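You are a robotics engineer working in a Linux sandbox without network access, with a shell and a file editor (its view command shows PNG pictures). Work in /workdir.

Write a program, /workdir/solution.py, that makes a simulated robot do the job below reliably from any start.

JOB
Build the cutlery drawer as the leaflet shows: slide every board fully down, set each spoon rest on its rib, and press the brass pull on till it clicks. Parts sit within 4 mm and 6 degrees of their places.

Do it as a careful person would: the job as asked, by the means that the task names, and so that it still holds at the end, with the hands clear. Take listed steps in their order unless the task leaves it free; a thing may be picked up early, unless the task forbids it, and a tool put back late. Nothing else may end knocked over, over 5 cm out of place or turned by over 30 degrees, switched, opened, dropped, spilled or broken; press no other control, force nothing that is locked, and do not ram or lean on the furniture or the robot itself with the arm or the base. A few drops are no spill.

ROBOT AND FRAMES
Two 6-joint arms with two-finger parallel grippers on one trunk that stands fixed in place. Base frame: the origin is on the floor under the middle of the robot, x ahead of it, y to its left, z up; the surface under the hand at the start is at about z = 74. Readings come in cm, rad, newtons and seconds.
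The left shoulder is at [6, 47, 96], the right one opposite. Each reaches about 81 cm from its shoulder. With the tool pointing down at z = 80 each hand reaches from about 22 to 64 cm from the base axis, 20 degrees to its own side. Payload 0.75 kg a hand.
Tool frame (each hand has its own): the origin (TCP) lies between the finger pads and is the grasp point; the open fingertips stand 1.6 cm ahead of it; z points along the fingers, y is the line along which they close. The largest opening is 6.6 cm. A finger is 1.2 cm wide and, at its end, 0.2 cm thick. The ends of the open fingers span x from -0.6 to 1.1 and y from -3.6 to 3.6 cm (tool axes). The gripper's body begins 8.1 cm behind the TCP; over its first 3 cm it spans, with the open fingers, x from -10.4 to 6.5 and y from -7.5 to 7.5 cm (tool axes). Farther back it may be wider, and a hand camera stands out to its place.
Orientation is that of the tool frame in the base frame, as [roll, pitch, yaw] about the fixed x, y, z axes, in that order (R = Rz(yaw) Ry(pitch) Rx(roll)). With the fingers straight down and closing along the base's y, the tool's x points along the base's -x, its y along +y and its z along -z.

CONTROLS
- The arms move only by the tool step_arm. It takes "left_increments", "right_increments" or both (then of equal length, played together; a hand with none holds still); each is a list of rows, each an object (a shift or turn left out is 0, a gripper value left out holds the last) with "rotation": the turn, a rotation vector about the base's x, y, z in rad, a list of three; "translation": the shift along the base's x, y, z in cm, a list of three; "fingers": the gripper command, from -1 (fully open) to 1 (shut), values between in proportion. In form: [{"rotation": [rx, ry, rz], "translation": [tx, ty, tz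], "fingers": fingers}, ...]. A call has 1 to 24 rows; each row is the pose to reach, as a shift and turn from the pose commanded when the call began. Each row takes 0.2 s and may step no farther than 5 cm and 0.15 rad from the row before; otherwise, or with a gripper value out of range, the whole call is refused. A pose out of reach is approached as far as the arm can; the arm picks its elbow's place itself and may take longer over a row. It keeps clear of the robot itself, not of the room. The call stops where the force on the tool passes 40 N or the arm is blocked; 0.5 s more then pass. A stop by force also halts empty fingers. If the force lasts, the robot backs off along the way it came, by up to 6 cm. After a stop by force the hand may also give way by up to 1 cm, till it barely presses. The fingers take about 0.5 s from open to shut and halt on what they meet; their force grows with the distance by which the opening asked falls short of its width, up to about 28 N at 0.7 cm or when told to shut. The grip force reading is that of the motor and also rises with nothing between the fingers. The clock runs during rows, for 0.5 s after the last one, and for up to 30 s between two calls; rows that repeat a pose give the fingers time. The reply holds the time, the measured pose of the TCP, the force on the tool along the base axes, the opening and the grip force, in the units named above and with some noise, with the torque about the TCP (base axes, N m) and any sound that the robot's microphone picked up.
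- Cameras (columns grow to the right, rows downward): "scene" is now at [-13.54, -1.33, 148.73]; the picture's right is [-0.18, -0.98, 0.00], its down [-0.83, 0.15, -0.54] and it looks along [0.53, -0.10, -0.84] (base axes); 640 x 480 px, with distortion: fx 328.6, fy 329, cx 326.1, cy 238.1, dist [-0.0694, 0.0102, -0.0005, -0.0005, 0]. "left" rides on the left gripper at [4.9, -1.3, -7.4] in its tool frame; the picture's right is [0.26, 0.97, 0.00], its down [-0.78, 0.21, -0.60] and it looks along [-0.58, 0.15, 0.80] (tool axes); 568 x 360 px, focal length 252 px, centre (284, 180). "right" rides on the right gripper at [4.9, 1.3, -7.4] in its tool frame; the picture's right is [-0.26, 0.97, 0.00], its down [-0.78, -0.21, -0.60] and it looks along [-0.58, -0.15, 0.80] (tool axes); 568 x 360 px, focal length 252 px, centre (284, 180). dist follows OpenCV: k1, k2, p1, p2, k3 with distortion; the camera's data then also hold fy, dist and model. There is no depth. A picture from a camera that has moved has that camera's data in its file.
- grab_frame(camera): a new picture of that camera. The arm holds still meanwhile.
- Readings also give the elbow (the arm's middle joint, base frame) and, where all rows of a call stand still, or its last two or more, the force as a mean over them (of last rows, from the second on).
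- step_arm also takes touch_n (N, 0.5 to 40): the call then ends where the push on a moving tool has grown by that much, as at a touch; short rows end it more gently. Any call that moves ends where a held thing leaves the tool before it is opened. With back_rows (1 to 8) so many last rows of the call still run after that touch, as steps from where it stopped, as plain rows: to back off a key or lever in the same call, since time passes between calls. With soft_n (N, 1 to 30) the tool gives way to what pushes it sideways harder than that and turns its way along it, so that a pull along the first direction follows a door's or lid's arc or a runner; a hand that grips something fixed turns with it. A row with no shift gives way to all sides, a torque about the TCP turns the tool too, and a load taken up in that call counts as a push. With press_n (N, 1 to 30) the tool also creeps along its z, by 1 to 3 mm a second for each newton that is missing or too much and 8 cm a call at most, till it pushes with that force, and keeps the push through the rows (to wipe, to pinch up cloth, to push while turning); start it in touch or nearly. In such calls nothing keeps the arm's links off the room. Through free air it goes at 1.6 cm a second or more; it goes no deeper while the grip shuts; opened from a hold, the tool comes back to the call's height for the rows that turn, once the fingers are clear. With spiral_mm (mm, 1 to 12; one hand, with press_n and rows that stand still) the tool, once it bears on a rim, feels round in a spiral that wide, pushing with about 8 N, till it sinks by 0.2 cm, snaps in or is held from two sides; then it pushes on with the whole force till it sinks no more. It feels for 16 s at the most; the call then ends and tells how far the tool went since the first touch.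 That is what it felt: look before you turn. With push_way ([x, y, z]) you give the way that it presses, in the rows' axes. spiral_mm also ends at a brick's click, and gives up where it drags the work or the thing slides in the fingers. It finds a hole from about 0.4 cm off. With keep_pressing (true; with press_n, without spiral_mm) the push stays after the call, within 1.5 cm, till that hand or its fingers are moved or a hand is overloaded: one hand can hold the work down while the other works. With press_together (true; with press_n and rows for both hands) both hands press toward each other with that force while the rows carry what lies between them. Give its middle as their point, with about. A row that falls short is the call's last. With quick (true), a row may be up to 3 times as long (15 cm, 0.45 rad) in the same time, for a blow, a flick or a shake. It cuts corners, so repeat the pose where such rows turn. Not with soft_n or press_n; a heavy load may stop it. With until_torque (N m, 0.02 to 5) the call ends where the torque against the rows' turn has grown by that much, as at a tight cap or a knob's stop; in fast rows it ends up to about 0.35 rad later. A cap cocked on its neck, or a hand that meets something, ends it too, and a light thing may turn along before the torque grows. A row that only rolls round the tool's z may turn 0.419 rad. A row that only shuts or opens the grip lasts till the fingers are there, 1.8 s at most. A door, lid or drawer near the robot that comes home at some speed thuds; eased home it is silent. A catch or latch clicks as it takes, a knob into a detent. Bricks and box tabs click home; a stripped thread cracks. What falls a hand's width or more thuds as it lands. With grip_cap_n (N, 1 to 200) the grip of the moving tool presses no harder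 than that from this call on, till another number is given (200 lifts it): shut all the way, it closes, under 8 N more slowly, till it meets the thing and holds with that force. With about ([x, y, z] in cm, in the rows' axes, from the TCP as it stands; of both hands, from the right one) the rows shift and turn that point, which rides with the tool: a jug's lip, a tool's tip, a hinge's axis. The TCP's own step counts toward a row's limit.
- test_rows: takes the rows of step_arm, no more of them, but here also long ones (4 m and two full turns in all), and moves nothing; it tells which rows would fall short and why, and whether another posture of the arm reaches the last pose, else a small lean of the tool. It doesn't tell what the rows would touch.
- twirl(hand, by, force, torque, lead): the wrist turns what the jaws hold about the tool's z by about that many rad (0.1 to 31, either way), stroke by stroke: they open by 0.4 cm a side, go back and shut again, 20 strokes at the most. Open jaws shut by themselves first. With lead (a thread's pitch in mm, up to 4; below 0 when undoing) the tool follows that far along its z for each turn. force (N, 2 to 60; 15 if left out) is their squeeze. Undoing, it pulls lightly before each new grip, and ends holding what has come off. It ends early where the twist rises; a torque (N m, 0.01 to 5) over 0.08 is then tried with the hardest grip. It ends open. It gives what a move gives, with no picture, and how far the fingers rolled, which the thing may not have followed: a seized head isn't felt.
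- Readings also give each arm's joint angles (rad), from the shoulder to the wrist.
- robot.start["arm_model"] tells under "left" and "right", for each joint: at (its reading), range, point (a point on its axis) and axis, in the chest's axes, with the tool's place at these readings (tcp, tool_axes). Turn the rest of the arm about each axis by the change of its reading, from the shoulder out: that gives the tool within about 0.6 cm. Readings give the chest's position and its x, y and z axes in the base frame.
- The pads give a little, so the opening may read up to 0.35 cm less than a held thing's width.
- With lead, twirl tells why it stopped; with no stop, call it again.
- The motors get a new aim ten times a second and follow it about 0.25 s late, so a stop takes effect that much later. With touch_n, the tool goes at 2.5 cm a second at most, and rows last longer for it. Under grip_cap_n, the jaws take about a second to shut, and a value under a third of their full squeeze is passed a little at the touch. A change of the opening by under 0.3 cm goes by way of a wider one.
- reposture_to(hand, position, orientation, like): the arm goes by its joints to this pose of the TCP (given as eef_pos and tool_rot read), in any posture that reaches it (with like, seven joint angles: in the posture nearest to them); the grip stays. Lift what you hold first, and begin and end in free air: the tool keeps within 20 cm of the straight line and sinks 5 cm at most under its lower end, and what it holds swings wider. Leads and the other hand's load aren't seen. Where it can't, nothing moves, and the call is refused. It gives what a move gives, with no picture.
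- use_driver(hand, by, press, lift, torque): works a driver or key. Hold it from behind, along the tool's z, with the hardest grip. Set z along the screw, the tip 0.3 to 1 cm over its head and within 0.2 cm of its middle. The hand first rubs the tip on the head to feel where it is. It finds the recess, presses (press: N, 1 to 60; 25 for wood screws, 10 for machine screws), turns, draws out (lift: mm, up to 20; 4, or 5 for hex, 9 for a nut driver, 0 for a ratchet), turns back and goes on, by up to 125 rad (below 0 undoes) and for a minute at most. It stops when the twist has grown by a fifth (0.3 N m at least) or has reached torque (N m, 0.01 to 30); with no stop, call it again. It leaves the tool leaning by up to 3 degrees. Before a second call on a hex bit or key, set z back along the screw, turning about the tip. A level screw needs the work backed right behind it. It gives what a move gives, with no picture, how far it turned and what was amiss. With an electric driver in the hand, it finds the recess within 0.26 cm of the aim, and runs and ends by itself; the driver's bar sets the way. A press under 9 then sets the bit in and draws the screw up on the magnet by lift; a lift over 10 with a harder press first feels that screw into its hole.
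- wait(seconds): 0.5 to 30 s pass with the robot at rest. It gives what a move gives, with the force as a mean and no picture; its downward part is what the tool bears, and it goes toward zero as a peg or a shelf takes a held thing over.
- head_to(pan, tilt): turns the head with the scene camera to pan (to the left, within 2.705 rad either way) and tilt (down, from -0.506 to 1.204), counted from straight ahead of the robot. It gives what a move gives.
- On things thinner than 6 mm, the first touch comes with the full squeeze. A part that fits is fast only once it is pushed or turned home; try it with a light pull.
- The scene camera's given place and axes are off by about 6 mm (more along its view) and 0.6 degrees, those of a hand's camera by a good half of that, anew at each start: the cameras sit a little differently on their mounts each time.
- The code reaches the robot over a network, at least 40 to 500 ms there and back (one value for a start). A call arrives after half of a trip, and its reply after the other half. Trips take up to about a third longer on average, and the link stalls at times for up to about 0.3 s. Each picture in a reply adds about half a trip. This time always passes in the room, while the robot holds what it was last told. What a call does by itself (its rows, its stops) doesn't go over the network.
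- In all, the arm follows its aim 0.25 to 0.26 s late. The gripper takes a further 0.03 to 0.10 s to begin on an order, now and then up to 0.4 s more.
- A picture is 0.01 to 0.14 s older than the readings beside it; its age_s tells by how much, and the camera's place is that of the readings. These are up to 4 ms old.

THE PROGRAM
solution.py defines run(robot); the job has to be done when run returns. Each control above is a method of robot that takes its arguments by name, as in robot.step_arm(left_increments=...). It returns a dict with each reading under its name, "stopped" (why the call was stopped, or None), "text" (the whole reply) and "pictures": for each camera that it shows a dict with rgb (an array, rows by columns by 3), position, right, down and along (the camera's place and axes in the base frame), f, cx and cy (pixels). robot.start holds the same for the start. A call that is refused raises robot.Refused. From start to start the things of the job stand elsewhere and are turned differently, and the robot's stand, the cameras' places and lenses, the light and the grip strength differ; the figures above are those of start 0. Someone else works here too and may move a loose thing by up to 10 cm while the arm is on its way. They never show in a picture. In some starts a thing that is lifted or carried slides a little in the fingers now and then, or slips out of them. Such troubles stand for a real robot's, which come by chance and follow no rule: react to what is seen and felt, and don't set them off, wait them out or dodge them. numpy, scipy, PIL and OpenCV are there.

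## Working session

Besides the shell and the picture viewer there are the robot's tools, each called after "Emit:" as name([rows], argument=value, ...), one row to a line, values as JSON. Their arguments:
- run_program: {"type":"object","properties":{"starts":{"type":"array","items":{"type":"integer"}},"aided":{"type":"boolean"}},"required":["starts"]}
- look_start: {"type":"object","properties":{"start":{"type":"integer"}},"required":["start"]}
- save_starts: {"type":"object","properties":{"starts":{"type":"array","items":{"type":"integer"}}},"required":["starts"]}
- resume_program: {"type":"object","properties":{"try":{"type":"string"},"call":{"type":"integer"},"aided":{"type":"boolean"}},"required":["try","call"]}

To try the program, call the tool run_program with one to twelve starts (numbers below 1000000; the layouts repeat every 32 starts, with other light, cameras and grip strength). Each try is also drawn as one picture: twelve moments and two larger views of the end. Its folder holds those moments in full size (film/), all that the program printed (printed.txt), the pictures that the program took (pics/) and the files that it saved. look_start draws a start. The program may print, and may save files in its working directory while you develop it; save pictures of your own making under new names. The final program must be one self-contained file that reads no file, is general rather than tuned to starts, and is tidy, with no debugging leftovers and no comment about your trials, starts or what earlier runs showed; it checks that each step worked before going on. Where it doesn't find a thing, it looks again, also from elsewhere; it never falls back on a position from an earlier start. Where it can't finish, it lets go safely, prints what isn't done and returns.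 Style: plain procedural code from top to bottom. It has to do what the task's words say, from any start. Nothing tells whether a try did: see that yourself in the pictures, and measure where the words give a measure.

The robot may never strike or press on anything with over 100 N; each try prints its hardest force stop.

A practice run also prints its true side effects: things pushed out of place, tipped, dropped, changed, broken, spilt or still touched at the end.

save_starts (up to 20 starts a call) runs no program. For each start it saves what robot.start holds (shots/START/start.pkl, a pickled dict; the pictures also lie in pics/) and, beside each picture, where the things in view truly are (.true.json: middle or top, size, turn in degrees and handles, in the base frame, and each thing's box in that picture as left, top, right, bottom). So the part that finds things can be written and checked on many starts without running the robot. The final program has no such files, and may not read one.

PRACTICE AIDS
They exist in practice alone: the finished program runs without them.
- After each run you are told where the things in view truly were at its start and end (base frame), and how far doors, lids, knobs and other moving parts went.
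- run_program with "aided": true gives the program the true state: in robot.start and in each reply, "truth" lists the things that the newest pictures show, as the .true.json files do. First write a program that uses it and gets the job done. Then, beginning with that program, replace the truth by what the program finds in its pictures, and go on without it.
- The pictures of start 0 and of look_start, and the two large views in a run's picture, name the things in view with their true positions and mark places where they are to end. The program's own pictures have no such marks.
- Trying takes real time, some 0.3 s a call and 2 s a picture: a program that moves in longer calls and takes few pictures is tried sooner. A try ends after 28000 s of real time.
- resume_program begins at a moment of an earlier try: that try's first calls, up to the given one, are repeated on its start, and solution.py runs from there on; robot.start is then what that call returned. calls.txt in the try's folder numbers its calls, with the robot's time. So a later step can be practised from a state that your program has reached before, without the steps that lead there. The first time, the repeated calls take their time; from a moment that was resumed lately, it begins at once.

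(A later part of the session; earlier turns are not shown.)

Emit:
run_program(starts=[514,515,525,547,549,553,578,581,576,617,610,618], aided=true)

```text
start 514: the program ran to its end; ended at 1294 s after 522 calls; force stops 0; side effects: none; picture: runs/046_start514/film.png
truly, at the start (base frame, cm): drawer shell middle [41.5, -4.3, 77.5], turned -92.0 degrees; grooved end board middle [39.5, 36.5, 77.6], turned -90.0 degrees; grooved end board middle [39.5, 32.5, 77.6], turned -90.0 degrees; long divider middle [39.5, 28.5, 77.0], turned 0.0 degrees; long divider middle [39.5, 24.7, 77.0], turned 0.0 degrees; long divider middle [39.5, 20.9, 77.0], turned 0.0 degrees; cross divider middle [42.5, -30.0, 77.0], turned -90.0 degrees; cross divider middle [42.5, -33.8, 77.0], turned -90.0 degrees; spoon rest middle [32.4, -45.0, 75.3], turned 157.0 degrees; spoon rest middle [31.1, -38.4, 75.3], turned 7.0 degrees; spoon rest middle [23.4, -45.0, 75.3], turned 178.0 degrees; spoon rest middle [62.0, -15.0, 75.3], turned -149.0 degrees; drawer front middle [61.8, -36.6, 78.2], turned 173.0 degrees; edge pull middle [52.3, -47.3, 74.8], turned -165.0 degrees
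truly, at the end (base frame, cm): drawer shell middle [43.2, -4.2, 77.5], turned 153.0 degrees; grooved end board middle [57.4, -11.5, 77.9], turned 153.0 degrees; grooved end board middle [29.7, 2.8, 77.9], turned -27.0 degrees; long divider middle [46.1, 0.5, 77.3], turned 153.0 degrees; long divider middle [43.6, -4.3, 77.3], turned 153.0 degrees; long divider middle [41.1, -9.2, 77.3], turned 153.0 degrees; cross divider middle [39.8, -2.4, 77.3], turned 152.0 degrees; cross divider middle [35.0, 0.1, 77.3], turned 153.0 degrees; spoon rest middle [47.8, -15.8, 76.2], turned 153.0 degrees; spoon rest middle [31.1, -38.4, 75.3], turned 7.0 degrees; spoon rest middle [23.4, -45.0, 75.3], turned 178.0 degrees; spoon rest middle [62.0, -15.0, 75.3], turned -149.0 degrees; drawer front middle [61.8, -36.6, 78.2], turned 173.0 degrees; edge pull middle [52.3, -47.3, 74.8], turned -165.0 degrees

start 515: the program ran to its end; ended at 1232 s after 493 calls; force stops 0; side effects: none; picture: runs/046_start515/film.png
truly, at the start (base frame, cm): drawer shell middle [35.9, -2.8, 77.5], turned -94.0 degrees; grooved end board middle [39.5, 36.5, 77.6], turned -90.0 degrees; grooved end board middle [39.5, 32.5, 77.6], turned -90.0 degrees; long divider middle [39.5, 28.5, 77.0], turned 0.0 degrees; long divider middle [39.5, 24.7, 77.0], turned 0.0 degrees; long divider middle [39.5, 20.9, 77.0], turned 0.0 degrees; cross divider middle [42.5, -30.0, 77.0], turned -90.0 degrees; cross divider middle [42.5, -33.8, 77.0], turned -90.0 degrees; spoon rest middle [28.3, -51.6, 75.3], turned 5.0 degrees; spoon rest middle [55.9, -19.4, 75.3], turned -50.0 degrees; spoon rest middle [40.1, -46.4, 75.3], turned 164.0 degrees; spoon rest middle [53.9, -50.6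, 75.3], turned -123.0 degrees; drawer front middle [64.0, -42.7, 78.2], turned -4.0 degrees; edge pull middle [57.6, -26.9, 74.8], turned -15.0 degrees
truly, at the end (base frame, cm): drawer shell middle [34.3, -5.9, 77.5], turned -85.0 degrees; grooved end board middle [32.9, 10.0, 77.9], turned -85.0 degrees; grooved end board middle [35.6, -21.0, 77.9], turned 95.0 degrees; long divider middle [28.8, -6.0, 77.3], turned -85.0 degrees; long divider middle [34.2, -5.5, 77.3], turned -85.0 degrees; long divider middle [39.7, -5.0, 77.3], turned -85.0 degrees; cross divider middle [34.6, -9.7, 77.3], turned -85.0 degrees; cross divider middle [35.1, -15.1, 77.3], turned -85.0 degrees; spoon rest middle [30.7, 3.3, 76.2], turned -85.0 degrees; spoon rest middle [55.9, -19.4, 75.3], turned -50.0 degrees; spoon rest middle [40.1, -46.4, 75.3], turned 164.0 degrees; spoon rest middle [53.9, -50.6, 75.3], turned -123.0 degrees; drawer front middle [64.0, -42.7, 78.2], turned -4.0 degrees; edge pull middle [57.6, -26.9, 74.8], turned -15.0 degrees

start 525: the program ran to its end; ended at 1221 s after 548 calls; force stops 0; side effects: none; picture: runs/046_start525/film.png
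truly, at the start (base frame, cm): drawer shell middle [44.0, -3.1, 77.5], turned -94.0 degrees; grooved end board middle [39.5, 36.5, 77.6], turned -90.0 degrees; grooved end board middle [39.5, 32.5, 77.6], turned -90.0 degrees; long divider middle [39.5, 28.5, 77.0], turned 0.0 degrees; long divider middle [39.5, 24.7, 77.0], turned 0.0 degrees; long divider middle [39.5, 20.9, 77.0], turned 0.0 degrees; cross divider middle [42.5, -30.0, 77.0], turned -90.0 degrees; cross divider middle [42.5, -33.8, 77.0], turned -90.0 degrees; spoon rest middle [24.2, -49.1, 75.3], turned -110.0 degrees; spoon rest middle [51.5, -47.7, 75.3], turned -92.0 degrees; spoon rest middle [38.8, -46.5, 75.3], turned -168.0 degrees; spoon rest middle [32.8, -43.6, 75.3], turned -170.0 degrees; drawer front middle [42.5, -38.5, 78.8], turned -90.0 degrees; edge pull middle [37.4, -56.9, 74.8], turned 149.0 degrees; drawer leaflet middle [74.2, -10.7, 87.3], turned -82.0 degrees
truly, at the end (base frame, cm): drawer shell middle [37.8, -7.8, 77.5], turned 109.0 degrees; grooved end board middle [43.0, -23.0, 77.9], turned 109.0 degrees; grooved end board middle [32.8, 6.5, 77.9], turned -71.0 degrees; long divider middle [43.0, -6.5, 77.3], turned 109.0 degrees; long divider middle [37.9, -8.2, 77.3], turned 109.0 degrees; long divider middle [32.8, -10.0, 77.3], turned 109.0 degrees; cross divider middle [36.5, -4.2, 77.3], turned 109.0 degrees; cross divider middle [34.7, 0.9, 77.3], turned 109.0 degrees; spoon rest middle [24.2, -49.1, 75.3], turned -110.0 degrees; spoon rest middle [48.6, -14.1, 76.2], turned -71.0 degrees; spoon rest middle [38.8, -46.5, 75.3], turned -168.0 degrees; spoon rest middle [32.8, -43.6, 75.3], turned -170.0 degrees; drawer front middle [42.5, -38.5,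 78.8], turned -90.0 degrees; edge pull middle [37.4, -56.9, 74.8], turned 149.0 degrees

start 547: the program ran to its end; ended at 1247 s after 531 calls; force stops 0; side effects: none; picture: runs/046_start547/film.png
truly, at the start (base frame, cm): drawer shell middle [35.9, -2.7, 77.5], turned -94.0 degrees; grooved end board middle [39.5, 36.5, 77.6], turned -90.0 degrees; grooved end board middle [39.5, 32.5, 77.6], turned -90.0 degrees; long divider middle [39.5, 28.5, 77.0], turned 0.0 degrees; long divider middle [39.5, 24.7, 77.0], turned 0.0 degrees; long divider middle [39.5, 20.9, 77.0], turned 0.0 degrees; cross divider middle [42.5, -30.0, 77.0], turned -90.0 degrees; cross divider middle [42.5, -33.8, 77.0], turned -90.0 degrees; spoon rest middle [28.4, -51.6, 75.3], turned 5.0 degrees; spoon rest middle [55.9, -19.3, 75.3], turned -50.0 degrees; spoon rest middle [40.1, -46.4, 75.3], turned 164.0 degrees; spoon rest middle [53.9, -50.6, 75.3], turned -123.0 degrees; drawer front middle [64.0, -42.7, 78.2], turned -4.0 degrees; edge pull middle [57.6, -26.9, 74.8], turned -15.0 degrees; drawer leaflet middle [74.0, 2.9, 87.3], turned -90.0 degrees
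truly, at the end (base frame, cm): drawer shell middle [42.6, -3.7, 77.5], turned 146.0 degrees; grooved end board middle [55.9, -12.6, 77.9], turned 146.0 degrees; grooved end board middle [30.0, 4.8, 77.9], turned -34.0 degrees; long divider middle [45.9, 0.6, 77.3], turned 146.0 degrees; long divider middle [42.9, -3.9, 77.3], turned 146.0 degrees; long divider middle [39.9, -8.4, 77.3], turned 146.0 degrees; cross divider middle [39.4, -1.6, 77.3], turned 146.0 degrees; cross divider middle [34.9, 1.5, 77.3], turned 146.0 degrees; spoon rest middle [46.0, -15.6, 76.2], turned 146.0 degrees; spoon rest middle [55.9, -19.3, 75.3], turned -50.0 degrees; spoon rest middle [48.9, -11.2, 76.2], turned 146.0 degrees; spoon rest middle [53.9, -50.6, 75.3], turned -123.0 degrees; drawer front middle [64.0, -42.7, 78.2], turned -4.0 degrees; edge pull middle [57.6, -26.9, 74.8], turned -15.0 degrees

start 549: the program ran to its end; ended at 1245 s after 567 calls; force stops 0; side effects: none; picture: runs/046_start549/film.png
truly, at the start (base frame, cm): drawer shell middle [47.0, -2.7, 77.5], turned -88.0 degrees; grooved end board middle [39.5, 36.5, 77.6], turned -90.0 degrees; grooved end board middle [39.5, 32.5, 77.6], turned -90.0 degrees; long divider middle [39.5, 28.5, 77.0], turned 0.0 degrees; long divider middle [39.5, 24.7, 77.0], turned 0.0 degrees; long divider middle [39.5, 20.9, 77.0], turned 0.0 degrees; cross divider middle [42.5, -30.0, 77.0], turned -90.0 degrees; cross divider middle [42.5, -33.8, 77.0], turned -90.0 degrees; spoon rest middle [28.8, -42.2, 75.3], turned 178.0 degrees; spoon rest middle [40.8, -45.5, 75.3], turned -9.0 degrees; spoon rest middle [47.0, -59.2, 75.3], turned -96.0 degrees; spoon rest middle [47.0,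 -43.7, 75.3], turned 28.0 degrees; drawer front middle [56.5, -43.0, 78.2], turned -179.0 degrees; edge pull middle [24.6, -16.2, 74.8], turned 169.0 degrees; drawer leaflet middle [73.8, -9.3, 87.3], turned -94.0 degrees
truly, at the end (base frame, cm): drawer shell middle [38.8, -7.6, 77.5], turned 109.0 degrees; grooved end board middle [44.0, -22.7, 77.9], turned 109.0 degrees; grooved end board middle [33.9, 6.8, 77.9], turned -71.0 degrees; long divider middle [44.1, -6.2, 77.3], turned 109.0 degrees; long divider middle [39.0, -8.0, 77.3], turned 109.0 degrees; long divider middle [33.8, -9.7, 77.3], turned 109.0 degrees; cross divider middle [37.6, -4.0, 77.3], turned 109.0 degrees; cross divider middle [35.8, 1.2, 77.3], turned 109.0 degrees; spoon rest middle [28.8, -42.2, 75.3], turned 178.0 degrees; spoon rest middle [40.8, -45.5, 75.3], turned -9.0 degrees; spoon rest middle [47.0, -59.2, 75.3], turned -96.0 degrees; spoon rest middle [47.0, -43.7, 75.3], turned 28.0 degrees; drawer front middle [56.5, -43.0, 78.2], turned -179.0 degrees; edge pull middle [23.5, -16.1, 74.8], turned -169.0 degrees

start 553: the program ran to its end; ended at 1287 s after 589 calls; force stops 0; side effects: none; picture: runs/046_start553/film.png
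truly, at the start (base frame, cm): drawer shell middle [42.6, -2.9, 77.5], turned -115.0 degrees; grooved end board middle [39.5, 36.5, 77.6], turned -90.0 degrees; grooved end board middle [39.5, 32.5, 77.6], turned -90.0 degrees; long divider middle [39.5, 28.5, 77.0], turned 0.0 degrees; long divider middle [39.5, 24.7, 77.0], turned 0.0 degrees; long divider middle [39.5, 20.9, 77.0], turned 0.0 degrees; cross divider middle [42.5, -30.0, 77.0], turned -90.0 degrees; cross divider middle [42.5, -33.8, 77.0], turned -90.0 degrees; spoon rest middle [33.0, -55.6, 75.3], turned 45.0 degrees; spoon rest middle [36.1, -46.3, 75.3], turned -84.0 degrees; spoon rest middle [51.0, -43.2, 75.3], turned 70.0 degrees; spoon rest middle [49.1, -55.3, 75.3], turned 57.0 degrees; drawer front middle [42.5, -38.5, 78.8], turned -90.0 degrees; edge pull middle [28.9, -44.3, 74.8], turned 49.0 degrees; drawer leaflet middle [76.0, 1.0, 87.3], turned -95.0 degrees
truly, at the end (base frame, cm): drawer shell middle [40.1, -5.2, 77.5], turned -28.0 degrees; grooved end board middle [26.0, 2.3, 77.9], turned -28.0 degrees; grooved end board middle [53.5, -12.3, 77.9], turned 152.0 degrees; long divider middle [37.2, -9.8, 77.3], turned -28.0 degrees; long divider middle [39.8, -5.0, 77.3], turned -28.0 degrees; long divider middle [42.3, -0.2, 77.3], turned -28.0 degrees; cross divider middle [43.5, -6.9, 77.3], turned -28.0 degrees; cross divider middle [42.5, -33.8, 77.0], turned -90.0 degrees; spoon rest middle [33.0, -55.6, 75.3], turned 45.0 degrees; spoon rest middle [36.1, -46.3, 75.3], turned -84.0 degrees; spoon rest middle [51.0, -43.2, 75.3], turned 70.0 degrees; spoon rest middle [49.1, -55.3, 75.3], turned 57.0 degrees; drawer front middle [42.5, -38.5, 78.8], turned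 -90.0 degrees; edge pull middle [28.9, -44.3, 74.8], turned 49.0 degrees

start 578: the program ran to its end; ended at 1310 s after 548 calls; force stops 0; side effects: none; picture: runs/046_start578/film.png
truly, at the start (base frame, cm): drawer shell middle [41.5, -4.3, 77.5], turned -92.0 degrees; grooved end board middle [39.5, 36.5, 77.6], turned -90.0 degrees; grooved end board middle [39.5, 32.5, 77.6], turned -90.0 degrees; long divider middle [39.5, 28.5, 77.0], turned 0.0 degrees; long divider middle [39.5, 24.7, 77.0], turned 0.0 degrees; long divider middle [39.5, 20.9, 77.0], turned 0.0 degrees; cross divider middle [42.5, -30.0, 77.0], turned -90.0 degrees; cross divider middle [42.5, -33.8, 77.0], turned -90.0 degrees; spoon rest middle [32.4, -45.0, 75.3], turned 157.0 degrees; spoon rest middle [31.1, -38.4, 75.3], turned 7.0 degrees; spoon rest middle [23.4, -45.0, 75.3], turned 178.0 degrees; spoon rest middle [62.0, -15.0, 75.3], turned -149.0 degrees; drawer front middle [61.8, -36.6, 78.2], turned 173.0 degrees; edge pull middle [52.3, -47.3, 74.8], turned -165.0 degrees
truly, at the end (base frame, cm): drawer shell middle [43.1, -4.2, 77.5], turned 152.0 degrees; grooved end board middle [57.1, -11.9, 77.9], turned 152.0 degrees; grooved end board middle [29.7, 3.0, 77.9], turned -28.0 degrees; long divider middle [46.0, 0.4, 77.3], turned 152.0 degrees; long divider middle [43.4, -4.4, 77.3], turned 152.0 degrees; long divider middle [40.8, -9.3, 77.3], turned 152.0 degrees; cross divider middle [39.7, -2.4, 77.3], turned 152.0 degrees; cross divider middle [34.8, 0.2, 77.3], turned 152.0 degrees; spoon rest middle [47.5, -15.9, 76.2], turned 152.0 degrees; spoon rest middle [50.0, -11.2, 76.2], turned -28.0 degrees; spoon rest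 middle [23.4, -45.0, 75.3], turned 178.0 degrees; spoon rest middle [62.0, -15.0, 75.3], turned -149.0 degrees; drawer front middle [61.8, -36.6, 78.2], turned 173.0 degrees; edge pull middle [52.3, -47.3, 74.8], turned -165.0 degrees

start 581: the program ran to its end; ended at 1341 s after 576 calls; force stops 0; side effects: none; picture: runs/046_start581/film.png
truly, at the start (base frame, cm): drawer shell middle [47.0, -2.7, 77.5], turned -88.0 degrees; grooved end board middle [39.5, 36.5, 77.6], turned -90.0 degrees; grooved end board middle [39.5, 32.5, 77.6], turned -90.0 degrees; long divider middle [39.5, 28.5, 77.0], turned 0.0 degrees; long divider middle [39.5, 24.7, 77.0], turned 0.0 degrees; long divider middle [39.5, 20.9, 77.0], turned 0.0 degrees; cross divider middle [42.5, -30.0, 77.0], turned -90.0 degrees; cross divider middle [42.5, -33.8, 77.0], turned -90.0 degrees; spoon rest middle [28.8, -42.3, 75.3], turned 178.0 degrees; spoon rest middle [40.8, -45.5, 75.3], turned -9.0 degrees; spoon rest middle [47.0, -59.2, 75.3], turned -96.0 degrees; spoon rest middle [47.0, -43.7, 75.3], turned 28.0 degrees; drawer front middle [56.5, -43.1, 78.2], turned -179.0 degrees; edge pull middle [24.5, -16.2, 74.8], turned 169.0 degrees; drawer leaflet middle [73.8, -9.4, 87.3], turned -94.0 degrees
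truly, at the end (base frame, cm): drawer shell middle [43.7, -4.0, 77.5], turned 150.0 degrees; grooved end board middle [57.5, -12.0, 77.9], turned 150.0 degrees; grooved end board middle [30.5, 3.6, 77.9], turned -30.0 degrees; long divider middle [46.7, 0.5, 77.3], turned 150.0 degrees; long divider middle [44.0, -4.2, 77.3], turned 150.0 degrees; long divider middle [41.3, -9.0, 77.3], turned 150.0 degrees; cross divider middle [40.3, -2.1, 77.3], turned 150.0 degrees; cross divider middle [35.6, 0.6, 77.3], turned 150.0 degrees; spoon rest middle [47.8, -15.8, 76.2], turned -30.0 degrees; spoon rest middle [35.5, -50.0, 75.3], turned 136.0 degrees; spoon rest middle [47.0, -59.2, 75.3], turned -96.0 degrees; spoon rest middle [50.4, -11.2, 76.2], turned 150.0 degrees; drawer front middle [56.5, -43.1, 78.2], turned -179.0 degrees; edge pull middle [24.5, -16.2, 74.8], turned 169.0 degrees

start 576: the program ran to its end; ended at 1129 s after 511 calls; force stops 0; side effects: none; picture: runs/046_start576/film.png
truly, at the start (base frame, cm): drawer shell middle [37.2, -4.5, 77.5], turned 90.0 degrees; grooved end board middle [39.5, 36.5, 77.6], turned -90.0 degrees; grooved end board middle [39.5, 32.5, 77.6], turned -90.0 degrees; long divider middle [39.5, 28.5, 77.0], turned 0.0 degrees; long divider middle [39.5, 24.7, 77.0], turned 0.0 degrees; long divider middle [39.5, 20.9, 77.0], turned 0.0 degrees; cross divider middle [42.5, -30.0, 77.0], turned -90.0 degrees; cross divider middle [42.5, -33.8, 77.0], turned -90.0 degrees; spoon rest middle [51.9, -57.3, 75.3], turned -171.0 degrees; spoon rest middle [67.3, -43.2, 75.3], turned 27.0 degrees; spoon rest middle [62.1, -29.1, 75.3], turned 55.0 degrees; spoon rest middle [27.3,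 -26.3, 75.3], turned 30.0 degrees; drawer front middle [42.5, -38.5, 78.8], turned -90.0 degrees; edge pull middle [31.3, -48.7, 74.8], turned -25.0 degrees; drawer leaflet middle [72.4, 0.9, 87.3], turned -79.0 degrees
truly, at the end (base frame, cm): drawer shell middle [40.2, -10.5, 77.5], turned -15.0 degrees; grooved end board middle [54.8, -14.4, 77.9], turned 165.0 degrees; grooved end board middle [24.8, -6.3, 77.9], turned -15.0 degrees; long divider middle [38.4, -15.6, 77.3], turned -15.0 degrees; long divider middle [39.8, -10.3, 77.3], turned -15.0 degrees; long divider middle [41.2, -5.1, 77.3], turned -15.0 degrees; cross divider middle [43.9, -11.5, 77.3], turned -15.0 degrees; cross divider middle [49.1, -12.9, 77.3], turned -15.0 degrees; spoon rest middle [67.3, -43.2, 75.3], turned 27.0 degrees; spoon rest middle [62.1, -29.1, 75.3], turned 55.0 degrees; spoon rest middle [22.9, -22.5, 75.3], turned 22.0 degrees; drawer front middle [42.5, -38.5, 78.8], turned -90.0 degrees; edge pull middle [31.3, -48.7, 74.8], turned -25.0 degrees

start 617: the program ran to its end; ended at 1193 s after 557 calls; force stops 0; side effects: none; picture: runs/046_start617/film.png
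truly, at the start (base frame, cm): drawer shell middle [42.6, -2.9, 77.5], turned -115.0 degrees; grooved end board middle [39.5, 36.5, 77.6], turned -90.0 degrees; grooved end board middle [39.5, 32.5, 77.6], turned -90.0 degrees; long divider middle [39.5, 28.5, 77.0], turned 0.0 degrees; long divider middle [39.5, 24.7, 77.0], turned 0.0 degrees; long divider middle [39.5, 20.9, 77.0], turned 0.0 degrees; cross divider middle [42.5, -30.0, 77.0], turned -90.0 degrees; cross divider middle [42.5, -33.8, 77.0], turned -90.0 degrees; spoon rest middle [33.0, -55.6, 75.3], turned 45.0 degrees; spoon rest middle [36.1, -46.3, 75.3], turned -84.0 degrees; spoon rest middle [51.0, -43.2, 75.3], turned 70.0 degrees; spoon rest middle [49.1, -55.3, 75.3], turned 57.0 degrees; drawer front middle [42.5, -38.5, 78.8], turned -90.0 degrees; edge pull middle [28.9, -44.3, 74.8], turned 49.0 degrees; drawer leaflet middle [76.0, 1.0, 87.3], turned -95.0 degrees
truly, at the end (base frame, cm): drawer shell middle [39.5, -7.0, 77.5], turned -26.0 degrees; grooved end board middle [25.1, -0.1, 77.9], turned -26.0 degrees; grooved end board middle [53.2, -13.5, 77.9], turned 154.0 degrees; long divider middle [36.8, -11.7, 77.3], turned -25.0 degrees; long divider middle [39.2, -6.8, 77.3], turned -25.0 degrees; long divider middle [41.5, -1.9, 77.3], turned -25.0 degrees; cross divider middle [43.0, -8.6, 77.3], turned -26.0 degrees; cross divider middle [47.9, -11.0, 77.3], turned 154.0 degrees; spoon rest middle [33.0, -55.6, 75.3], turned 45.0 degrees; spoon rest middle [36.1, -46.3, 75.3], turned -84.0 degrees; spoon rest middle [51.0, -43.2, 75.3], turned 70.0 degrees; spoon rest middle [49.1, -55.3, 75.3], turned 57.0 degrees; drawer front middle [42.5, -38.5, 78.8], turned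 -90.0 degrees; edge pull middle [28.9, -44.3, 74.8], turned 49.0 degrees

start 610: the program ran to its end; ended at 1740 s after 645 calls; force stops 0; side effects: none; picture: runs/046_start610/film.png
truly, at the start (base frame, cm): drawer shell middle [41.5, -4.3, 77.5], turned -92.0 degrees; grooved end board middle [39.5, 36.5, 77.6], turned -90.0 degrees; grooved end board middle [39.5, 32.5, 77.6], turned -90.0 degrees; long divider middle [39.5, 28.5, 77.0], turned 0.0 degrees; long divider middle [39.5, 24.7, 77.0], turned 0.0 degrees; long divider middle [39.5, 20.9, 77.0], turned 0.0 degrees; cross divider middle [42.5, -30.0, 77.0], turned -90.0 degrees; cross divider middle [42.5, -33.8, 77.0], turned -90.0 degrees; spoon rest middle [32.4, -45.0, 75.3], turned 157.0 degrees; spoon rest middle [31.1, -38.4, 75.3], turned 7.0 degrees; spoon rest middle [23.4, -45.0, 75.3], turned 178.0 degrees; spoon rest middle [62.0, -15.0, 75.3], turned -149.0 degrees; drawer front middle [61.8, -36.6, 78.2], turned 173.0 degrees; edge pull middle [52.3, -47.3, 74.8], turned -165.0 degrees
truly, at the end (base frame, cm): drawer shell middle [43.2, -4.4, 77.5], turned 153.0 degrees; grooved end board middle [57.4, -11.7, 77.9], turned 153.0 degrees; grooved end board middle [29.7, 2.6, 77.9], turned -27.0 degrees; long divider middle [46.0, 0.3, 77.3], turned 153.0 degrees; long divider middle [43.6, -4.6, 77.3], turned 153.0 degrees; long divider middle [41.2, -9.4, 77.3], turned 153.0 degrees; cross divider middle [39.8, -2.6, 77.3], turned 153.0 degrees; cross divider middle [34.9, -0.1, 77.3], turned -27.0 degrees; spoon rest middle [47.9, -15.8, 76.2], turned 153.0 degrees; spoon rest middle [48.2, -16.1, 78.8], turned 154.0 degrees; spoon rest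 middle [23.4, -45.0, 75.3], turned 178.0 degrees; spoon rest middle [62.0, -15.0, 75.3], turned -149.0 degrees; drawer front middle [61.8, -36.6, 78.2], turned 173.0 degrees; edge pull middle [52.3, -47.3, 74.8], turned -165.0 degrees; drawer leaflet middle [77.0, -14.3, 87.3], turned -87.0 degrees

start 618: the program ran to its end; ended at 1363 s after 565 calls; force stops 0; side effects: cutlery long2 is still touched; picture: runs/046_start618/film.png
truly, at the start (base frame, cm): drawer shell middle [50.8, -0.3, 77.5], turned -88.0 degrees; grooved end board middle [39.5, 36.5, 77.6], turned -90.0 degrees; grooved end board middle [39.5, 32.5, 77.6], turned -90.0 degrees; long divider middle [39.5, 28.5, 77.0], turned 0.0 degrees; long divider middle [39.5, 24.7, 77.0], turned 0.0 degrees; long divider middle [39.5, 20.9, 77.0], turned 0.0 degrees; cross divider middle [42.5, -30.0, 77.0], turned -90.0 degrees; cross divider middle [42.5, -33.8, 77.0], turned -90.0 degrees; spoon rest middle [28.3, -49.5, 75.3], turned -146.0 degrees; spoon rest middle [35.5, -49.7, 75.3], turned 121.0 degrees; spoon rest middle [66.1, -40.0, 75.3], turned 110.0 degrees; spoon rest middle [43.9, -47.8, 75.3], turned 62.0 degrees; drawer front middle [42.5, -38.5, 78.8], turned -90.0 degrees; edge pull middle [25.5, -33.0, 75.8], turned -90.0 degrees; drawer leaflet middle [76.5, -5.1, 87.3], turned -95.0 degrees
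truly, at the end (base frame, cm): drawer shell middle [44.5, -7.2, 77.5], turned 149.0 degrees; grooved end board middle [58.1, -15.6, 77.9], turned 149.0 degrees; grooved end board middle [31.5, 0.6, 78.0], turned -31.0 degrees; long divider middle [47.5, -2.8, 77.3], turned 149.0 degrees; long divider middle [45.4, -4.9, 78.3], turned 147.0 degrees; long divider middle [44.8, -7.4, 84.4], turned 149.0 degrees; cross divider middle [42.5, -30.0, 77.0], turned -90.0 degrees; cross divider middle [42.5, -33.8, 77.0], turned -90.0 degrees; spoon rest middle [28.3, -49.5, 75.3], turned -146.0 degrees; spoon rest middle [35.5, -49.7, 75.3], turned 121.0 degrees; spoon rest middle [66.1, -40.0, 75.3], turned 110.0 degrees; spoon rest middle [43.9, -47.8, 75.3], turned 62.0 degrees; drawer front middle [42.5, -38.5, 78.8], turned -90.0 degrees; edge pull middle [25.5, -33.0, 75.8], turned -90.0 degrees; drawer leaflet middle [76.5, -5.1, 87.3], turned -95.0 degrees
```

```bash
cd /workdir; cp final_b.py solution.py; for d in runs/046_*; do echo "== $d"; grep -E "INJECT|FLIP|RECOUNT|bring  -> False|find_again|put_in  -> False|SITS False|STOP|CRASH|GAVE" $d/log.txt | sed 's/np.float64//g; s/cpu.*//' | cut -c1-110 | tr '\n' ';' | cut -c1-1100; echo; done; echo; grep -A60 FLIP runs/046_start618/log.txt | cut -c1-150 | head -70
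```

```text
== runs/046_start514
[461] INJECT long divider 0 [0.   5.45];[526] find_again shell -> True ;[866] INJECT cross divider 0 [5.5 0. ];[956] find_again shell -> True ;

== runs/046_start515
[484] INJECT long divider 0 [0.   5.45];[555] find_again shell -> True ;[883] INJECT cross divider 0 [5.5 0. ];[920] find_again shell -> True ;

== runs/046_start525
[401] INJECT long divider 0 [0.   5.45];[484] find_again shell -> True ;[829] INJECT cross divider 0 [5.5 0. ];[914] find_again shell -> True ;

== runs/046_start547
[713] INJECT cross divider 0 [5.5 0. ];[763] find_again shell -> True ;[892] INJECT cross divider 1 [-5.5  0. ];[934] find_again shell -> True ;

== runs/046_start549
[554] find_again pull -> True ;[905] INJECT cross divider 0 [5.5 0. ];[966] find_again shell -> True ;[1092] INJECT cross divider 1 [-5.5  0. ];[1151] find_again shell -> True ;

== runs/046_start553
[224] find_again spoon rest -> True ;[936] STOP stopped in row 10 (left hand): the held thing left the tool; the commanded pose is now the measured;[948] RECOUNT long divider [0, 1] [0, 1] [(0.6307104725580118), (0.6818562428161732)];[970] find_again long divider -> True ;[1138] INJECT cross divider 0 [5.5 0. ];[1172] find_again shell -> True ;

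== runs/046_start576
[1107] RECOUNT spoon rest [] [] [];[1129] find_again spoon rest -> True ;

== runs/046_start578
[1010] INJECT spoon rest 3 [ 0.   -5.45];[1054] find_again shell -> True ;[1161] INJECT spoon rest 2 [ 0.   -5.45];[1204] find_again shell -> True ;

== runs/046_start581
[1048] INJECT spoon rest 3 [ 0.   -5.45];[1095] find_again shell -> True ;[1199] INJECT spoon rest 2 [ 0.   -5.45];[1226] RECOUNT spoon rest [3] [3] [(0.8367459436035789)];

== runs/046_start610
[370] INJECT end board 1 [-3.  0.];[424] find_again shell -> True ;[603] FLIP long divider 0 1;[623] RECOUNT long divider [1] [0] [(0.21968127222018238)];[939] FLIP cross divider 0 1;[954] RECOUNT cross divider [1] [0] [(0.17164619142261503)];[1194] FLIP spoon rest 3 0;[1212] RECOUNT spoon rest [0] [0] [None];[1433] put_in  -> False ;[1456] RECOUNT spoon rest [0] [0] [None];[1740] find_again spoon rest -> False ;

== runs/046_start617
[219] find_again spoon rest -> True ;[394] INJECT end board 1 [-3.  0.];[444] find_again shell -> True ;[622] FLIP long divider 0 1;[638] RECOUNT long divider [1] [0] [(0.09413569878635075)];[1047] FLIP cross divider 0 1;[1059] RECOUNT cross divider [1] [0] [(0.07143848986391556)];

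== runs/046_start618
[418] INJECT end board 1 [-3.  0.];[455] find_again shell -> True ;[639] FLIP long divider 0 1;[655] RECOUNT long divider [1] [0] [(0.06123070971465852)];[859] put_in  -> False ;[887] RECOUNT long divider [0] [0] [(0.7184394755228252)];[1008] find_again long divider -> True ;[1279] put_in  -> False ;


[639] FLIP long divider 0 1
[655]   look#282 scene E91 L6 L85 L84 C87 C85 r89 r78 r71 F74 P74 r90 S79 E67 
[655] RECOUNT long divider [1] [0] [np.float64(0.06123070971465852)]
[655] WAY long divider left 1 [-0.16  0.   -0.99  7.    0.    3.38] 6.9 real 844
[660]   look#285 left L92 L86 S86 
[663]   look#287 left L87 L81 
[670]   look#291 left L87 L89 
[670] pick  -> True cpu 0.5
[690]   look#297 right L82 S87 E90 L58 E79 
[690]  bring<g x -0.8 y -2.5 -1.0 z 105.5 103.0 roll -1.0 inhand 0.0 sh 0.82 [3.4, -6.4, -0.4]
[707]   look#303 left L79 S93 L32 
[707]   look#304 right L55 S91 E74 L69 E60 
[707]  view_afresh<bring x 1.1 y 3.8 0.8 z 72.4 73.0 roll 0.4 inhand 0.1 sh 0.55 [0.5, 0.8, -0.7]
[707] bring   -> True cpu 4.4
[720]   look#308 right L50 S91 E76 L85 E60 
[720]  sink<enter x 0.2 y -0.3 0.9 z 52.0 50.9 roll 0.1 inhand 0.1 sh 0.50 [0.1, -1.2, -2.2]
[720] enter    -> True cpu 0.8
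[724]   look#310 right L47 S91 E76 L86 E59 
[724]  slide_down<put_board x -0.5 y 0.1 0.7 z 42.1 40.7 roll 0.2 inhand 0.1 sh 0.47 [0.6, -2.5, -0.7]
[728]   look#312 left L73 S89 L53 
[728]   look#313 right L48 S92 E68 L93 E61 
[728]  slide_down<put_board x -0.7 y 1.2 0.6 z 43.9 14.9 roll 0.2 inhand 4.3 sh 0.48 [-10.6, 17.3, 10.7]
[735]   look#315 right L55 S90 E73 L75 E52 
[735]  withdraw<put_in x -5.9 y 2.5 3.5 z 70.7 88.1 roll 0.0 inhand -3.8 sh 0.55 [-3.0, 3.9, -3.1]
[739]   look#317 right L60 S91 E68 L83 E57 
[739]  hover<put_in x -3.0 y 0.7 0.2 z 73.6 74.8 roll 0.3 inhand -4.5 sh 0.60 [5.3, -10.7, -0.6]
[752]   look#321 right L49 S91 E71 L99 E61 
[752]  sink<enter x 0.5 y 1.0 0.1 z 49.3 55.3 roll 0.3 inhand -4.5 sh 0.49 [-2.5, 2.6, -1.2]
[752] enter    -> True cpu 0.6
[755]   look#323 right L44 S90 E75 L98 E67 
[755]  slide_down<put_board x -1.1 y 0.6 0.1 z 43.4 42.1 roll -0.0 inhand -4.5 sh 0.44 [0.6, -1.4, -1.6]
[760]   look#325 left L49 S92 L62 
[760]   look#326 right L48 S90 E71 L96 E66 
[760]  slide_down<put_board x -8.1 y 0.3 1.5 z 51.4 19.4 roll 0.7 inhand -0.8 sh 0.48 [-5.7, 11.2, 10.8]
[765]   look#328 right L47 S91 E72 L87 E78 
[765]  withdraw<put_in x -6.5 y -1.2 1.2 z 108.1 79.2 roll 0.5 inhand -0.8 sh 0.47 [-3.2, 6.2, -2.2]
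[770]   look#330 left L47 S94 L40 
[770]   look#331 right L86 S87 E74 L76 E84 
[770]  view_afresh<put_in x -3.1 y 1.3 1.4 z 51.4 99.6 roll 1.0 inhand -15.2 sh 0.86 [0.5, -0.4, -1.0]
[777]   look#334 right L68 S89 E68 L84 E95 
[777]  hover<put_in x 1.9 y 0.4 -0.5 z 70.0 69.3 roll 0.1 inhand -14.6 sh 0.68 [-0.4, 1.1, -2.3]
[788]   look#337 right L80 S88 E71 L73 E99 
[788]  sink<enter x 0.8 y -2.2 0.1 z 56.0 52.3 roll 0.4 inhand -14.5 sh 0.80 [0.8, -0.2, -1.2]
[796]   look#340 right L75 S89 E72 L70 E103 
[796]  enter<g x 4.1 y -5.2 -0.9 z 46.4 49.1 roll 0.4 inhand -15.0 sh 0.75 [-1.4, 3.2, -2.8]
[796] enter    -> True cpu 0.4
[798]   look#342 right L97 S89 E71 L76 E77 
[798]  slide_down<put_board x 1.2 y -0.4 0.3 z 36.6 43.4 roll 0.8 inhand -16.4 sh 0.97 [-0.9, 3.3, -1.2]
[802]   look#344 left L29 S91 L84 
[802]   look#345 right L92 S87 E65 L93 E67 
[802]  slide_down<put_board x -5.0 y 0.8 2.8 z 27.4 23.0 roll 0.9 inhand -17.8 sh 0.92 [-1.0, 0.1, 9.3]
[806]   look#347 left L34 S91 L84 
[806]   look#348 right L94 S88 E66 L96 E74 
[806]  slide_down<put_board x -6.1 y 1.1 3.1 z 23.0 23.9 roll 0.9 inhand -19.5 sh 0.94 [-6.3, 9.7, 11.0]
[809]   look#350 left L34 S93 L89 
[809]   look#351 right L101 S89 E69 L96 E81 
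[809]  slide_down<put_board x -7.3 y 0.8 2.9 z 22.5 21.5 roll 1.1 inhand -21.0 sh 1.01 [-2.0, 2.6, 8.9]
[815]   look#353 right L93 S88 E70 L69 E61 
[815]  withdraw<put_in x -8.1 y -1.4 3.8 z 82.1 80.0 roll 1.3 inhand -21.2 sh 0.93 [4.1, -9.3, -0.6]
[818]   look#355 right L78 S89 E71 L74 E80 
[818]  hover<put_in x 0.3 y 0.7 1.1 z 64.1 73.6 roll -0.0 inhand -22.7 sh 0.78 [-0.5, -0.6, -1.1]
```

```bash
cd /workdir && grep -v "look#" runs/046_start618/log.txt | awk -F'[][]' '$2>=460 && $2<640 || $2>818' | cut -c1-135 | head -130; grep -A14 "1199. INJ" runs/046_start581/log.txt | cut -c1-140;  ls runs/046_start618/pics/*.png | sed 's/.*\///' | sort -n | awk -F_ '$1>310 && $1<385' | tr '\n' ' '
```

```text
[470]  bring<g x -0.6 y 1.4 2.1 z 106.3 105.6 roll -0.1 inhand -0.5 sh 0.91 [-2.2, 2.8, -2.1]
[486]  view_afresh<bring x -1.6 y -1.9 -2.5 z 72.5 71.9 roll -0.4 inhand -0.3 sh 0.63 [-0.6, -1.5, -1.2]
[486] bring   -> True cpu 3.3
[499]  sink<enter x 0.6 y 0.7 -0.4 z 51.6 53.9 roll 0.0 inhand -0.5 sh 0.66 [-2.6, 5.9, -2.4]
[499] enter    -> True cpu 0.2
[502]  slide_down<put_board x -0.4 y 0.5 0.3 z 42.6 42.1 roll -0.1 inhand -0.4 sh 0.62 [-3.0, 4.7, -2.0]
[506]  slide_down<put_board x -0.6 y 0.6 0.6 z 7.0 6.6 roll 0.1 inhand -0.3 sh 0.71 [-1.3, 3.2, -1.2]
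[509] put_in  -> True cpu 0.8
[515] leave  -> None cpu 0.0
[531] SITS True [0.6 -0.1 -0.0 0.1 0.0 0.2] 0.75 true in shell [15.1  -0.    3.91] tilt 0 est [15.14 -0.06  3.97]
[531] make_sure  -> True cpu 5.9
[531] CHECKPOINT 2 call 231
[544] WAY long divider left 0 [ 0.   0.  -1.   7.   0.   3.4] 6.4 real 734
[563] pick  -> True cpu 0.5
[578]  bring<g x 3.0 y -2.4 -1.0 z 98.4 104.7 roll -1.0 inhand -0.2 sh 0.66 [1.0, -1.4, -0.5]
[593]  view_afresh<bring x 1.6 y 1.7 1.2 z 71.6 71.7 roll 0.4 inhand -0.4 sh 0.80 [1.3, -0.9, -2.5]
[593] bring   -> True cpu 3.5
[605]  sink<enter x 0.3 y -0.3 0.1 z 53.4 53.7 roll 0.1 inhand -0.7 sh 0.61 [4.7, -6.9, 0.2]
[605] enter    -> True cpu 0.4
[609]  slide_down<put_board x 1.2 y -0.2 -0.0 z 41.8 44.2 roll -0.1 inhand -0.9 sh 0.56 [-5.8, 6.0, -1.6]
[613]  slide_down<put_board x 0.3 y 0.1 0.1 z 5.0 5.5 roll 0.2 inhand -0.9 sh 0.58 [3.2, -3.8, -1.5]
[617] put_in  -> True cpu 1.6
[623] leave  -> None cpu 0.0
[639] SITS True [0.2 -0.5 0.1 -1.1 0.1 -0.0] 0.71 true in shell [-0.37 -5.43  3.3 ] tilt 0 est [-0.37 -5.53  3.33]
[639] make_sure  -> True cpu 3.3
[639] CHECKPOINT 3 call 276
[639] FLIP long divider 0 1
[823]  hover<put_in x 0.0 y 0.7 0.0 z 68.2 72.2 roll -0.2 inhand -23.6 sh 0.78 [1.1, -3.1, -1.8]
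[828]  hover<put_in x -0.1 y -2.5 -1.1 z 68.7 70.4 roll -0.4 inhand -23.9 sh 0.76 [0.5, -2.1, -1.2]
[839]  sink<enter x 2.7 y -1.8 -2.5 z 41.7 54.4 roll -0.8 inhand -25.6 sh 0.74 [0.3, 0.9, -1.4]
[839] enter    -> True cpu 0.2
[842]  slide_down<put_board x 0.8 y 0.6 -0.4 z 38.9 36.2 roll -0.3 inhand -24.9 sh 0.73 [-0.3, -0.1, -2.7]
[846]  slide_down<put_board x -4.9 y 3.6 4.1 z 41.8 27.0 roll 1.4 inhand -24.1 sh 0.71 [-5.9, 10.4, 21.9]
[851]  withdraw<put_in x -5.2 y 5.8 5.0 z 90.0 80.5 roll 1.3 inhand -25.2 sh 0.76 [0.2, -2.2, -1.3]
[859]  view_afresh<put_in x 3.7 y 5.1 3.8 z 81.8 113.8 roll 1.1 inhand -33.2 sh 0.86 [0.0, -0.8, -1.0]
[859] put_in  -> False cpu 13.4
[859] regrip  -> True cpu 0.5
[859] bring   -> False cpu 0.0
[859] regrip  -> True cpu 0.5
[859] bring   -> False cpu 0.0
[859] regrip  -> True cpu 0.5
[871] empty left -> None cpu 1.0
[871] empty right -> None cpu 0.0
[871] CHECKPOINT 3f1 call 378
[887] RECOUNT long divider [0] [0] [np.float64(0.7184394755228252)]
[887]   find scene long divider 0.40/0.03 False [43. -5.] 
[887]   find scene long divider 0.78/0.12 True [77. 42.] 378,137,-9,-83°
[899]   find left long divider 0.51/0.03 False [77. 42.] 
[907]   find left long divider 0.65/0.03 False [77. 42.] 
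[907] inspect long divider -> False cpu 7.4
[922]   find left long divider 0.64/0.03 False [77. 42.] 
[934]   find left long divider 0.52/0.03 False [77. 42.] 
[940]   find left long divider 0.32/0.03 False [77. 42.] 
[949]   find right long divider 0.77/0.01 True [66. -6.] 270,-272,-1,-96°
[959]   find right long divider 0.87/0.03 True [66. -6.] 269,-272,-0,-95°
[971]   find right long divider 0.85/0.07 True [66. -6.] 267,-271,5,-95°
[983]   find right long divider 0.88/0.08 True [66. -6.] 266,-270,5,-95°
[990]   find right long divider 0.82/0.09 True [66. -6.] 265,-271,4,-96°
[996]   find right long divider 0.82/0.08 True [66. -6.] 268,-271,-0,-93°
[1008]   find right long divider 0.71/0.00 True [67. -6.] 271,-273,-6,-95°
[1008] inspect long divider -> True cpu 20.8
[1008] hunt long divider -> True cpu 32.6
[1008] find_again long divider -> True cpu 46.2
[1008] WAY long divider left 1 [-0.16  0.   -0.99  7.    0.    3.38] 6.6 real 1292
[1028] pick  -> True cpu 0.4
[1044]  bring<g x -0.2 y -1.1 0.9 z 100.3 106.1 roll -0.1 inhand -1.9 sh 0.53 [2.3, -3.5, -1.8]
[1055]  bring<g x -0.2 y -0.1 -0.0 z 101.1 106.5 roll -0.1 inhand -1.9 sh 1.14 [1.3, -3.1, -1.5]
[1068]  view_afresh<bring x 0.6 y -2.3 -0.2 z 70.6 72.1 roll -0.0 inhand -2.1 sh 0.78 [2.9, -4.8, -1.9]
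[1068] bring   -> True cpu 5.2
[1081]  sink<enter x 2.9 y -0.9 0.1 z 17.9 67.5 roll -0.3 inhand -11.2 sh 0.55 [-0.9, 1.0, -1.5]
[1081] enter    -> False cpu 0.5
[1086]  withdraw<put_in x 3.3 y -1.7 -0.2 z 78.9 129.9 roll -0.1 inhand -11.5 sh 0.87 [4.9, -7.5, -0.4]
[1091]  hover<put_in x 0.6 y 1.5 0.2 z 69.8 69.0 roll -0.3 inhand -11.5 sh 0.77 [4.3, -8.7, -2.0]
[1103]  sink<enter x 1.2 y -1.6 -0.3 z 30.4 67.4 roll -0.9 inhand -18.8 sh 0.67 [-2.9, 3.7, -0.8]
[1110]  enter<g x 0.6 y -0.9 0.4 z 28.4 65.6 roll -1.7 inhand -19.3 sh 0.68 [-4.7, 7.4, -2.6]
[1110] enter    -> False cpu 0.7
[1115]  withdraw<put_in x 1.0 y -1.5 1.3 z 79.1 118.0 roll -1.1 inhand -19.7 sh 0.81 [3.2, -6.3, -1.5]
[1120]  view_afresh<put_in x 1.5 y -0.4 2.3 z 79.3 118.7 roll -0.4 inhand -19.8 sh 0.70 [2.0, -3.7, -1.9]
[1125]  hover<put_in x 0.3 y 0.6 -1.0 z 71.8 73.0 roll -0.4 inhand -19.8 sh 0.78 [-0.2, 1.6, -3.0]
[1138]  sink<enter x -0.5 y -0.5 0.8 z 46.6 47.9 roll 0.1 inhand -19.8 sh 0.51 [1.2, -3.8, -2.0]
[1138] enter    -> True cpu 0.6
[1141]  slide_down<put_board x 1.0 y -0.0 0.2 z 22.0 44.5 roll -0.4 inhand -23.6 sh 0.53 [0.3, -1.9, -1.9]
[1144]  slide_down<put_board x -1.6 y 2.5 0.7 z 35.8 29.8 roll 1.0 inhand -24.9 sh 0.51 [-4.7, 3.8, 19.1]
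[1149]  slide_down<put_board x -0.9 y 2.0 0.3 z 24.3 34.4 roll 0.3 inhand -29.3 sh 0.54 [-8.9, 13.4, 19.6]
[1154]  withdraw<put_in x 0.4 y -0.6 -2.0 z 67.4 81.3 roll 0.1 inhand -29.3 sh 0.51 [0.5, -2.7, -3.5]
[1165]  view_afresh<put_in x -3.7 y 3.4 0.1 z 70.2 81.1 roll 0.9 inhand -29.0 sh 0.58 [1.1, -1.0, -2.8]
[1171]  hover<put_in x 0.5 y 5.8 3.1 z 72.6 72.8 roll 0.1 inhand -29.2 sh 0.54 [-0.3, -1.9, -1.5]
[1177]  hover<put_in x -0.2 y 0.9 -0.2 z 70.1 71.0 roll 0.1 inhand -29.3 sh 0.61 [0.9, -3.0, -3.6]
[1190]  sink<enter x 4.3 y -0.8 -2.5 z 27.0 61.6 roll -0.4 inhand -34.6 sh 0.56 [-0.1, 2.0, -0.6]
[1190] enter    -> False cpu 0.5
[1195]  withdraw<put_in x 6.1 y 0.5 -2.2 z 76.9 112.9 roll -0.2 inhand -34.6 sh 0.71 [-1.4, 3.9, -2.0]
[1204]  view_afresh<put_in x 5.8 y 0.6 -2.1 z 77.4 114.5 roll 0.1 inhand -35.2 sh 0.85 [-0.8, 1.5, -2.4]
[1209]  hover<put_in x -0.3 y 0.0 0.0 z 71.1 71.7 roll -0.1 inhand -35.2 sh 0.92 [-0.9, 3.7, -1.6]
[1221]  sink<enter x -1.7 y -0.8 -0.6 z 58.3 53.9 roll 0.4 inhand -35.0 sh 0.70 [-0.9, 1.6, -2.6]
[1229]  enter<g x 1.9 y -1.1 -1.0 z 45.4 48.8 roll 0.5 inhand -35.0 sh 0.44 [-1.7, 3.5, -2.0]
[1229] enter    -> True cpu 0.7
[1231]  slide_down<put_board x 0.9 y 0.2 -0.5 z 40.9 41.3 roll -0.2 inhand -35.0 sh 0.48 [-1.9, 3.2, -1.1]
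[1235]  slide_down<put_board x -0.5 y 1.2 0.7 z 49.2 25.0 roll 0.3 inhand -33.1 sh 0.42 [-5.2, 7.3, 14.0]
[1241]  withdraw<put_in x -3.5 y 0.5 -0.0 z 98.3 83.0 roll 0.2 inhand -35.3 sh 0.88 [4.0, -7.2, -2.2]
[1245]  hover<put_in x 2.7 y -0.0 0.2 z 67.7 69.8 roll -0.1 inhand -35.2 sh 0.81 [-1.3, 2.9, -2.5]
[1256]  sink<enter x -0.7 y 3.0 -1.0 z 59.6 56.7 roll -0.1 inhand -35.7 sh 0.53 [0.3, -0.4, -1.1]
[1264]  enter<g x 2.6 y 0.7 -1.0 z 47.7 51.9 roll 0.2 inhand -35.7 sh 0.49 [-1.7, 3.8, -2.9]
[1264] enter    -> True cpu 0.8
[1267]  slide_down<put_board x -0.5 y 0.8 -0.3 z 57.9 36.8 roll -0.1 inhand -31.7 sh 0.52 [-2.0, 4.5, -1.1]
[1271]  withdraw<put_in x -1.5 y 3.5 1.2 z 103.9 77.9 roll 0.4 inhand -30.9 sh 0.85 [1.2, -1.8, -2.3]
[1279]  view_afresh<put_in x -2.1 y 3.7 1.7 z 105.5 76.6 roll 0.7 inhand -30.5 sh 0.75 [0.6, -0.1, -1.7]
[1279] put_in  -> False cpu 18.2
[1320] regrip  -> True cpu 2.6
[1349]  bring<g x -1.1 y -0.0 0.2 z 101.7 106.8 roll -0.6 inhand -0.6 sh 0.68 [3.3, -7.8, -0.7]
[1362]  view_afresh<bring x 0.5 y -0.9 -1.1 z 71.0 71.2 roll 0.1 inhand -0.3 sh 0.86 [-3.3, 5.0, -1.5]
[1362] bring   -> True cpu 2.7
[1199] INJECT spoon rest 2 [ 0.   -5.45]
[1199] bring   -> False cpu 0.0
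[1199] bring   -> False cpu 0.0
[1199] bring   -> False cpu 0.0
[1199] empty left -> None cpu 0.0
[1208]   look#521 right r89 r96 r97 F94 
[1212]   look#523 right r89 r97 r93 F97 
[1221]   look#528 right r97 r97 r99 F96 
[1221] set_down  -> True cpu 0.5
[1221] empty right -> None cpu 0.7
[1221] CHECKPOINT 8f0 call 528
[1226]   look#531 scene r84 r96 r82 r78 F88 P75 S92 E71 E100 L75 L78 L80 C97 C100 
[1226] RECOUNT spoon rest [3] [3] [np.float64(0.8367459436035789)]
[1226] WAY spoon rest right 2 [ 0.   0.  -1.   0.   0.   2.2] 7.0 real 1475
[1233]   look#534 right r97 r91 F82 P106 S185 
311_right.png 318_scene.png 319_scene.png 321_left.png 323_left.png 327_left.png 333_right.png 340_left.png 341_right.png 345_right.png 347_right.png 349_left.png 350_right.png 353_right.png 355_right.png 359_right.png 361_right.png 363_left.png 364_right.png 366_right.png 368_left.png 369_right.png 373_right.png 376_right.png 379_right.png 381_right.png 383_left.png 384_right.png 
```

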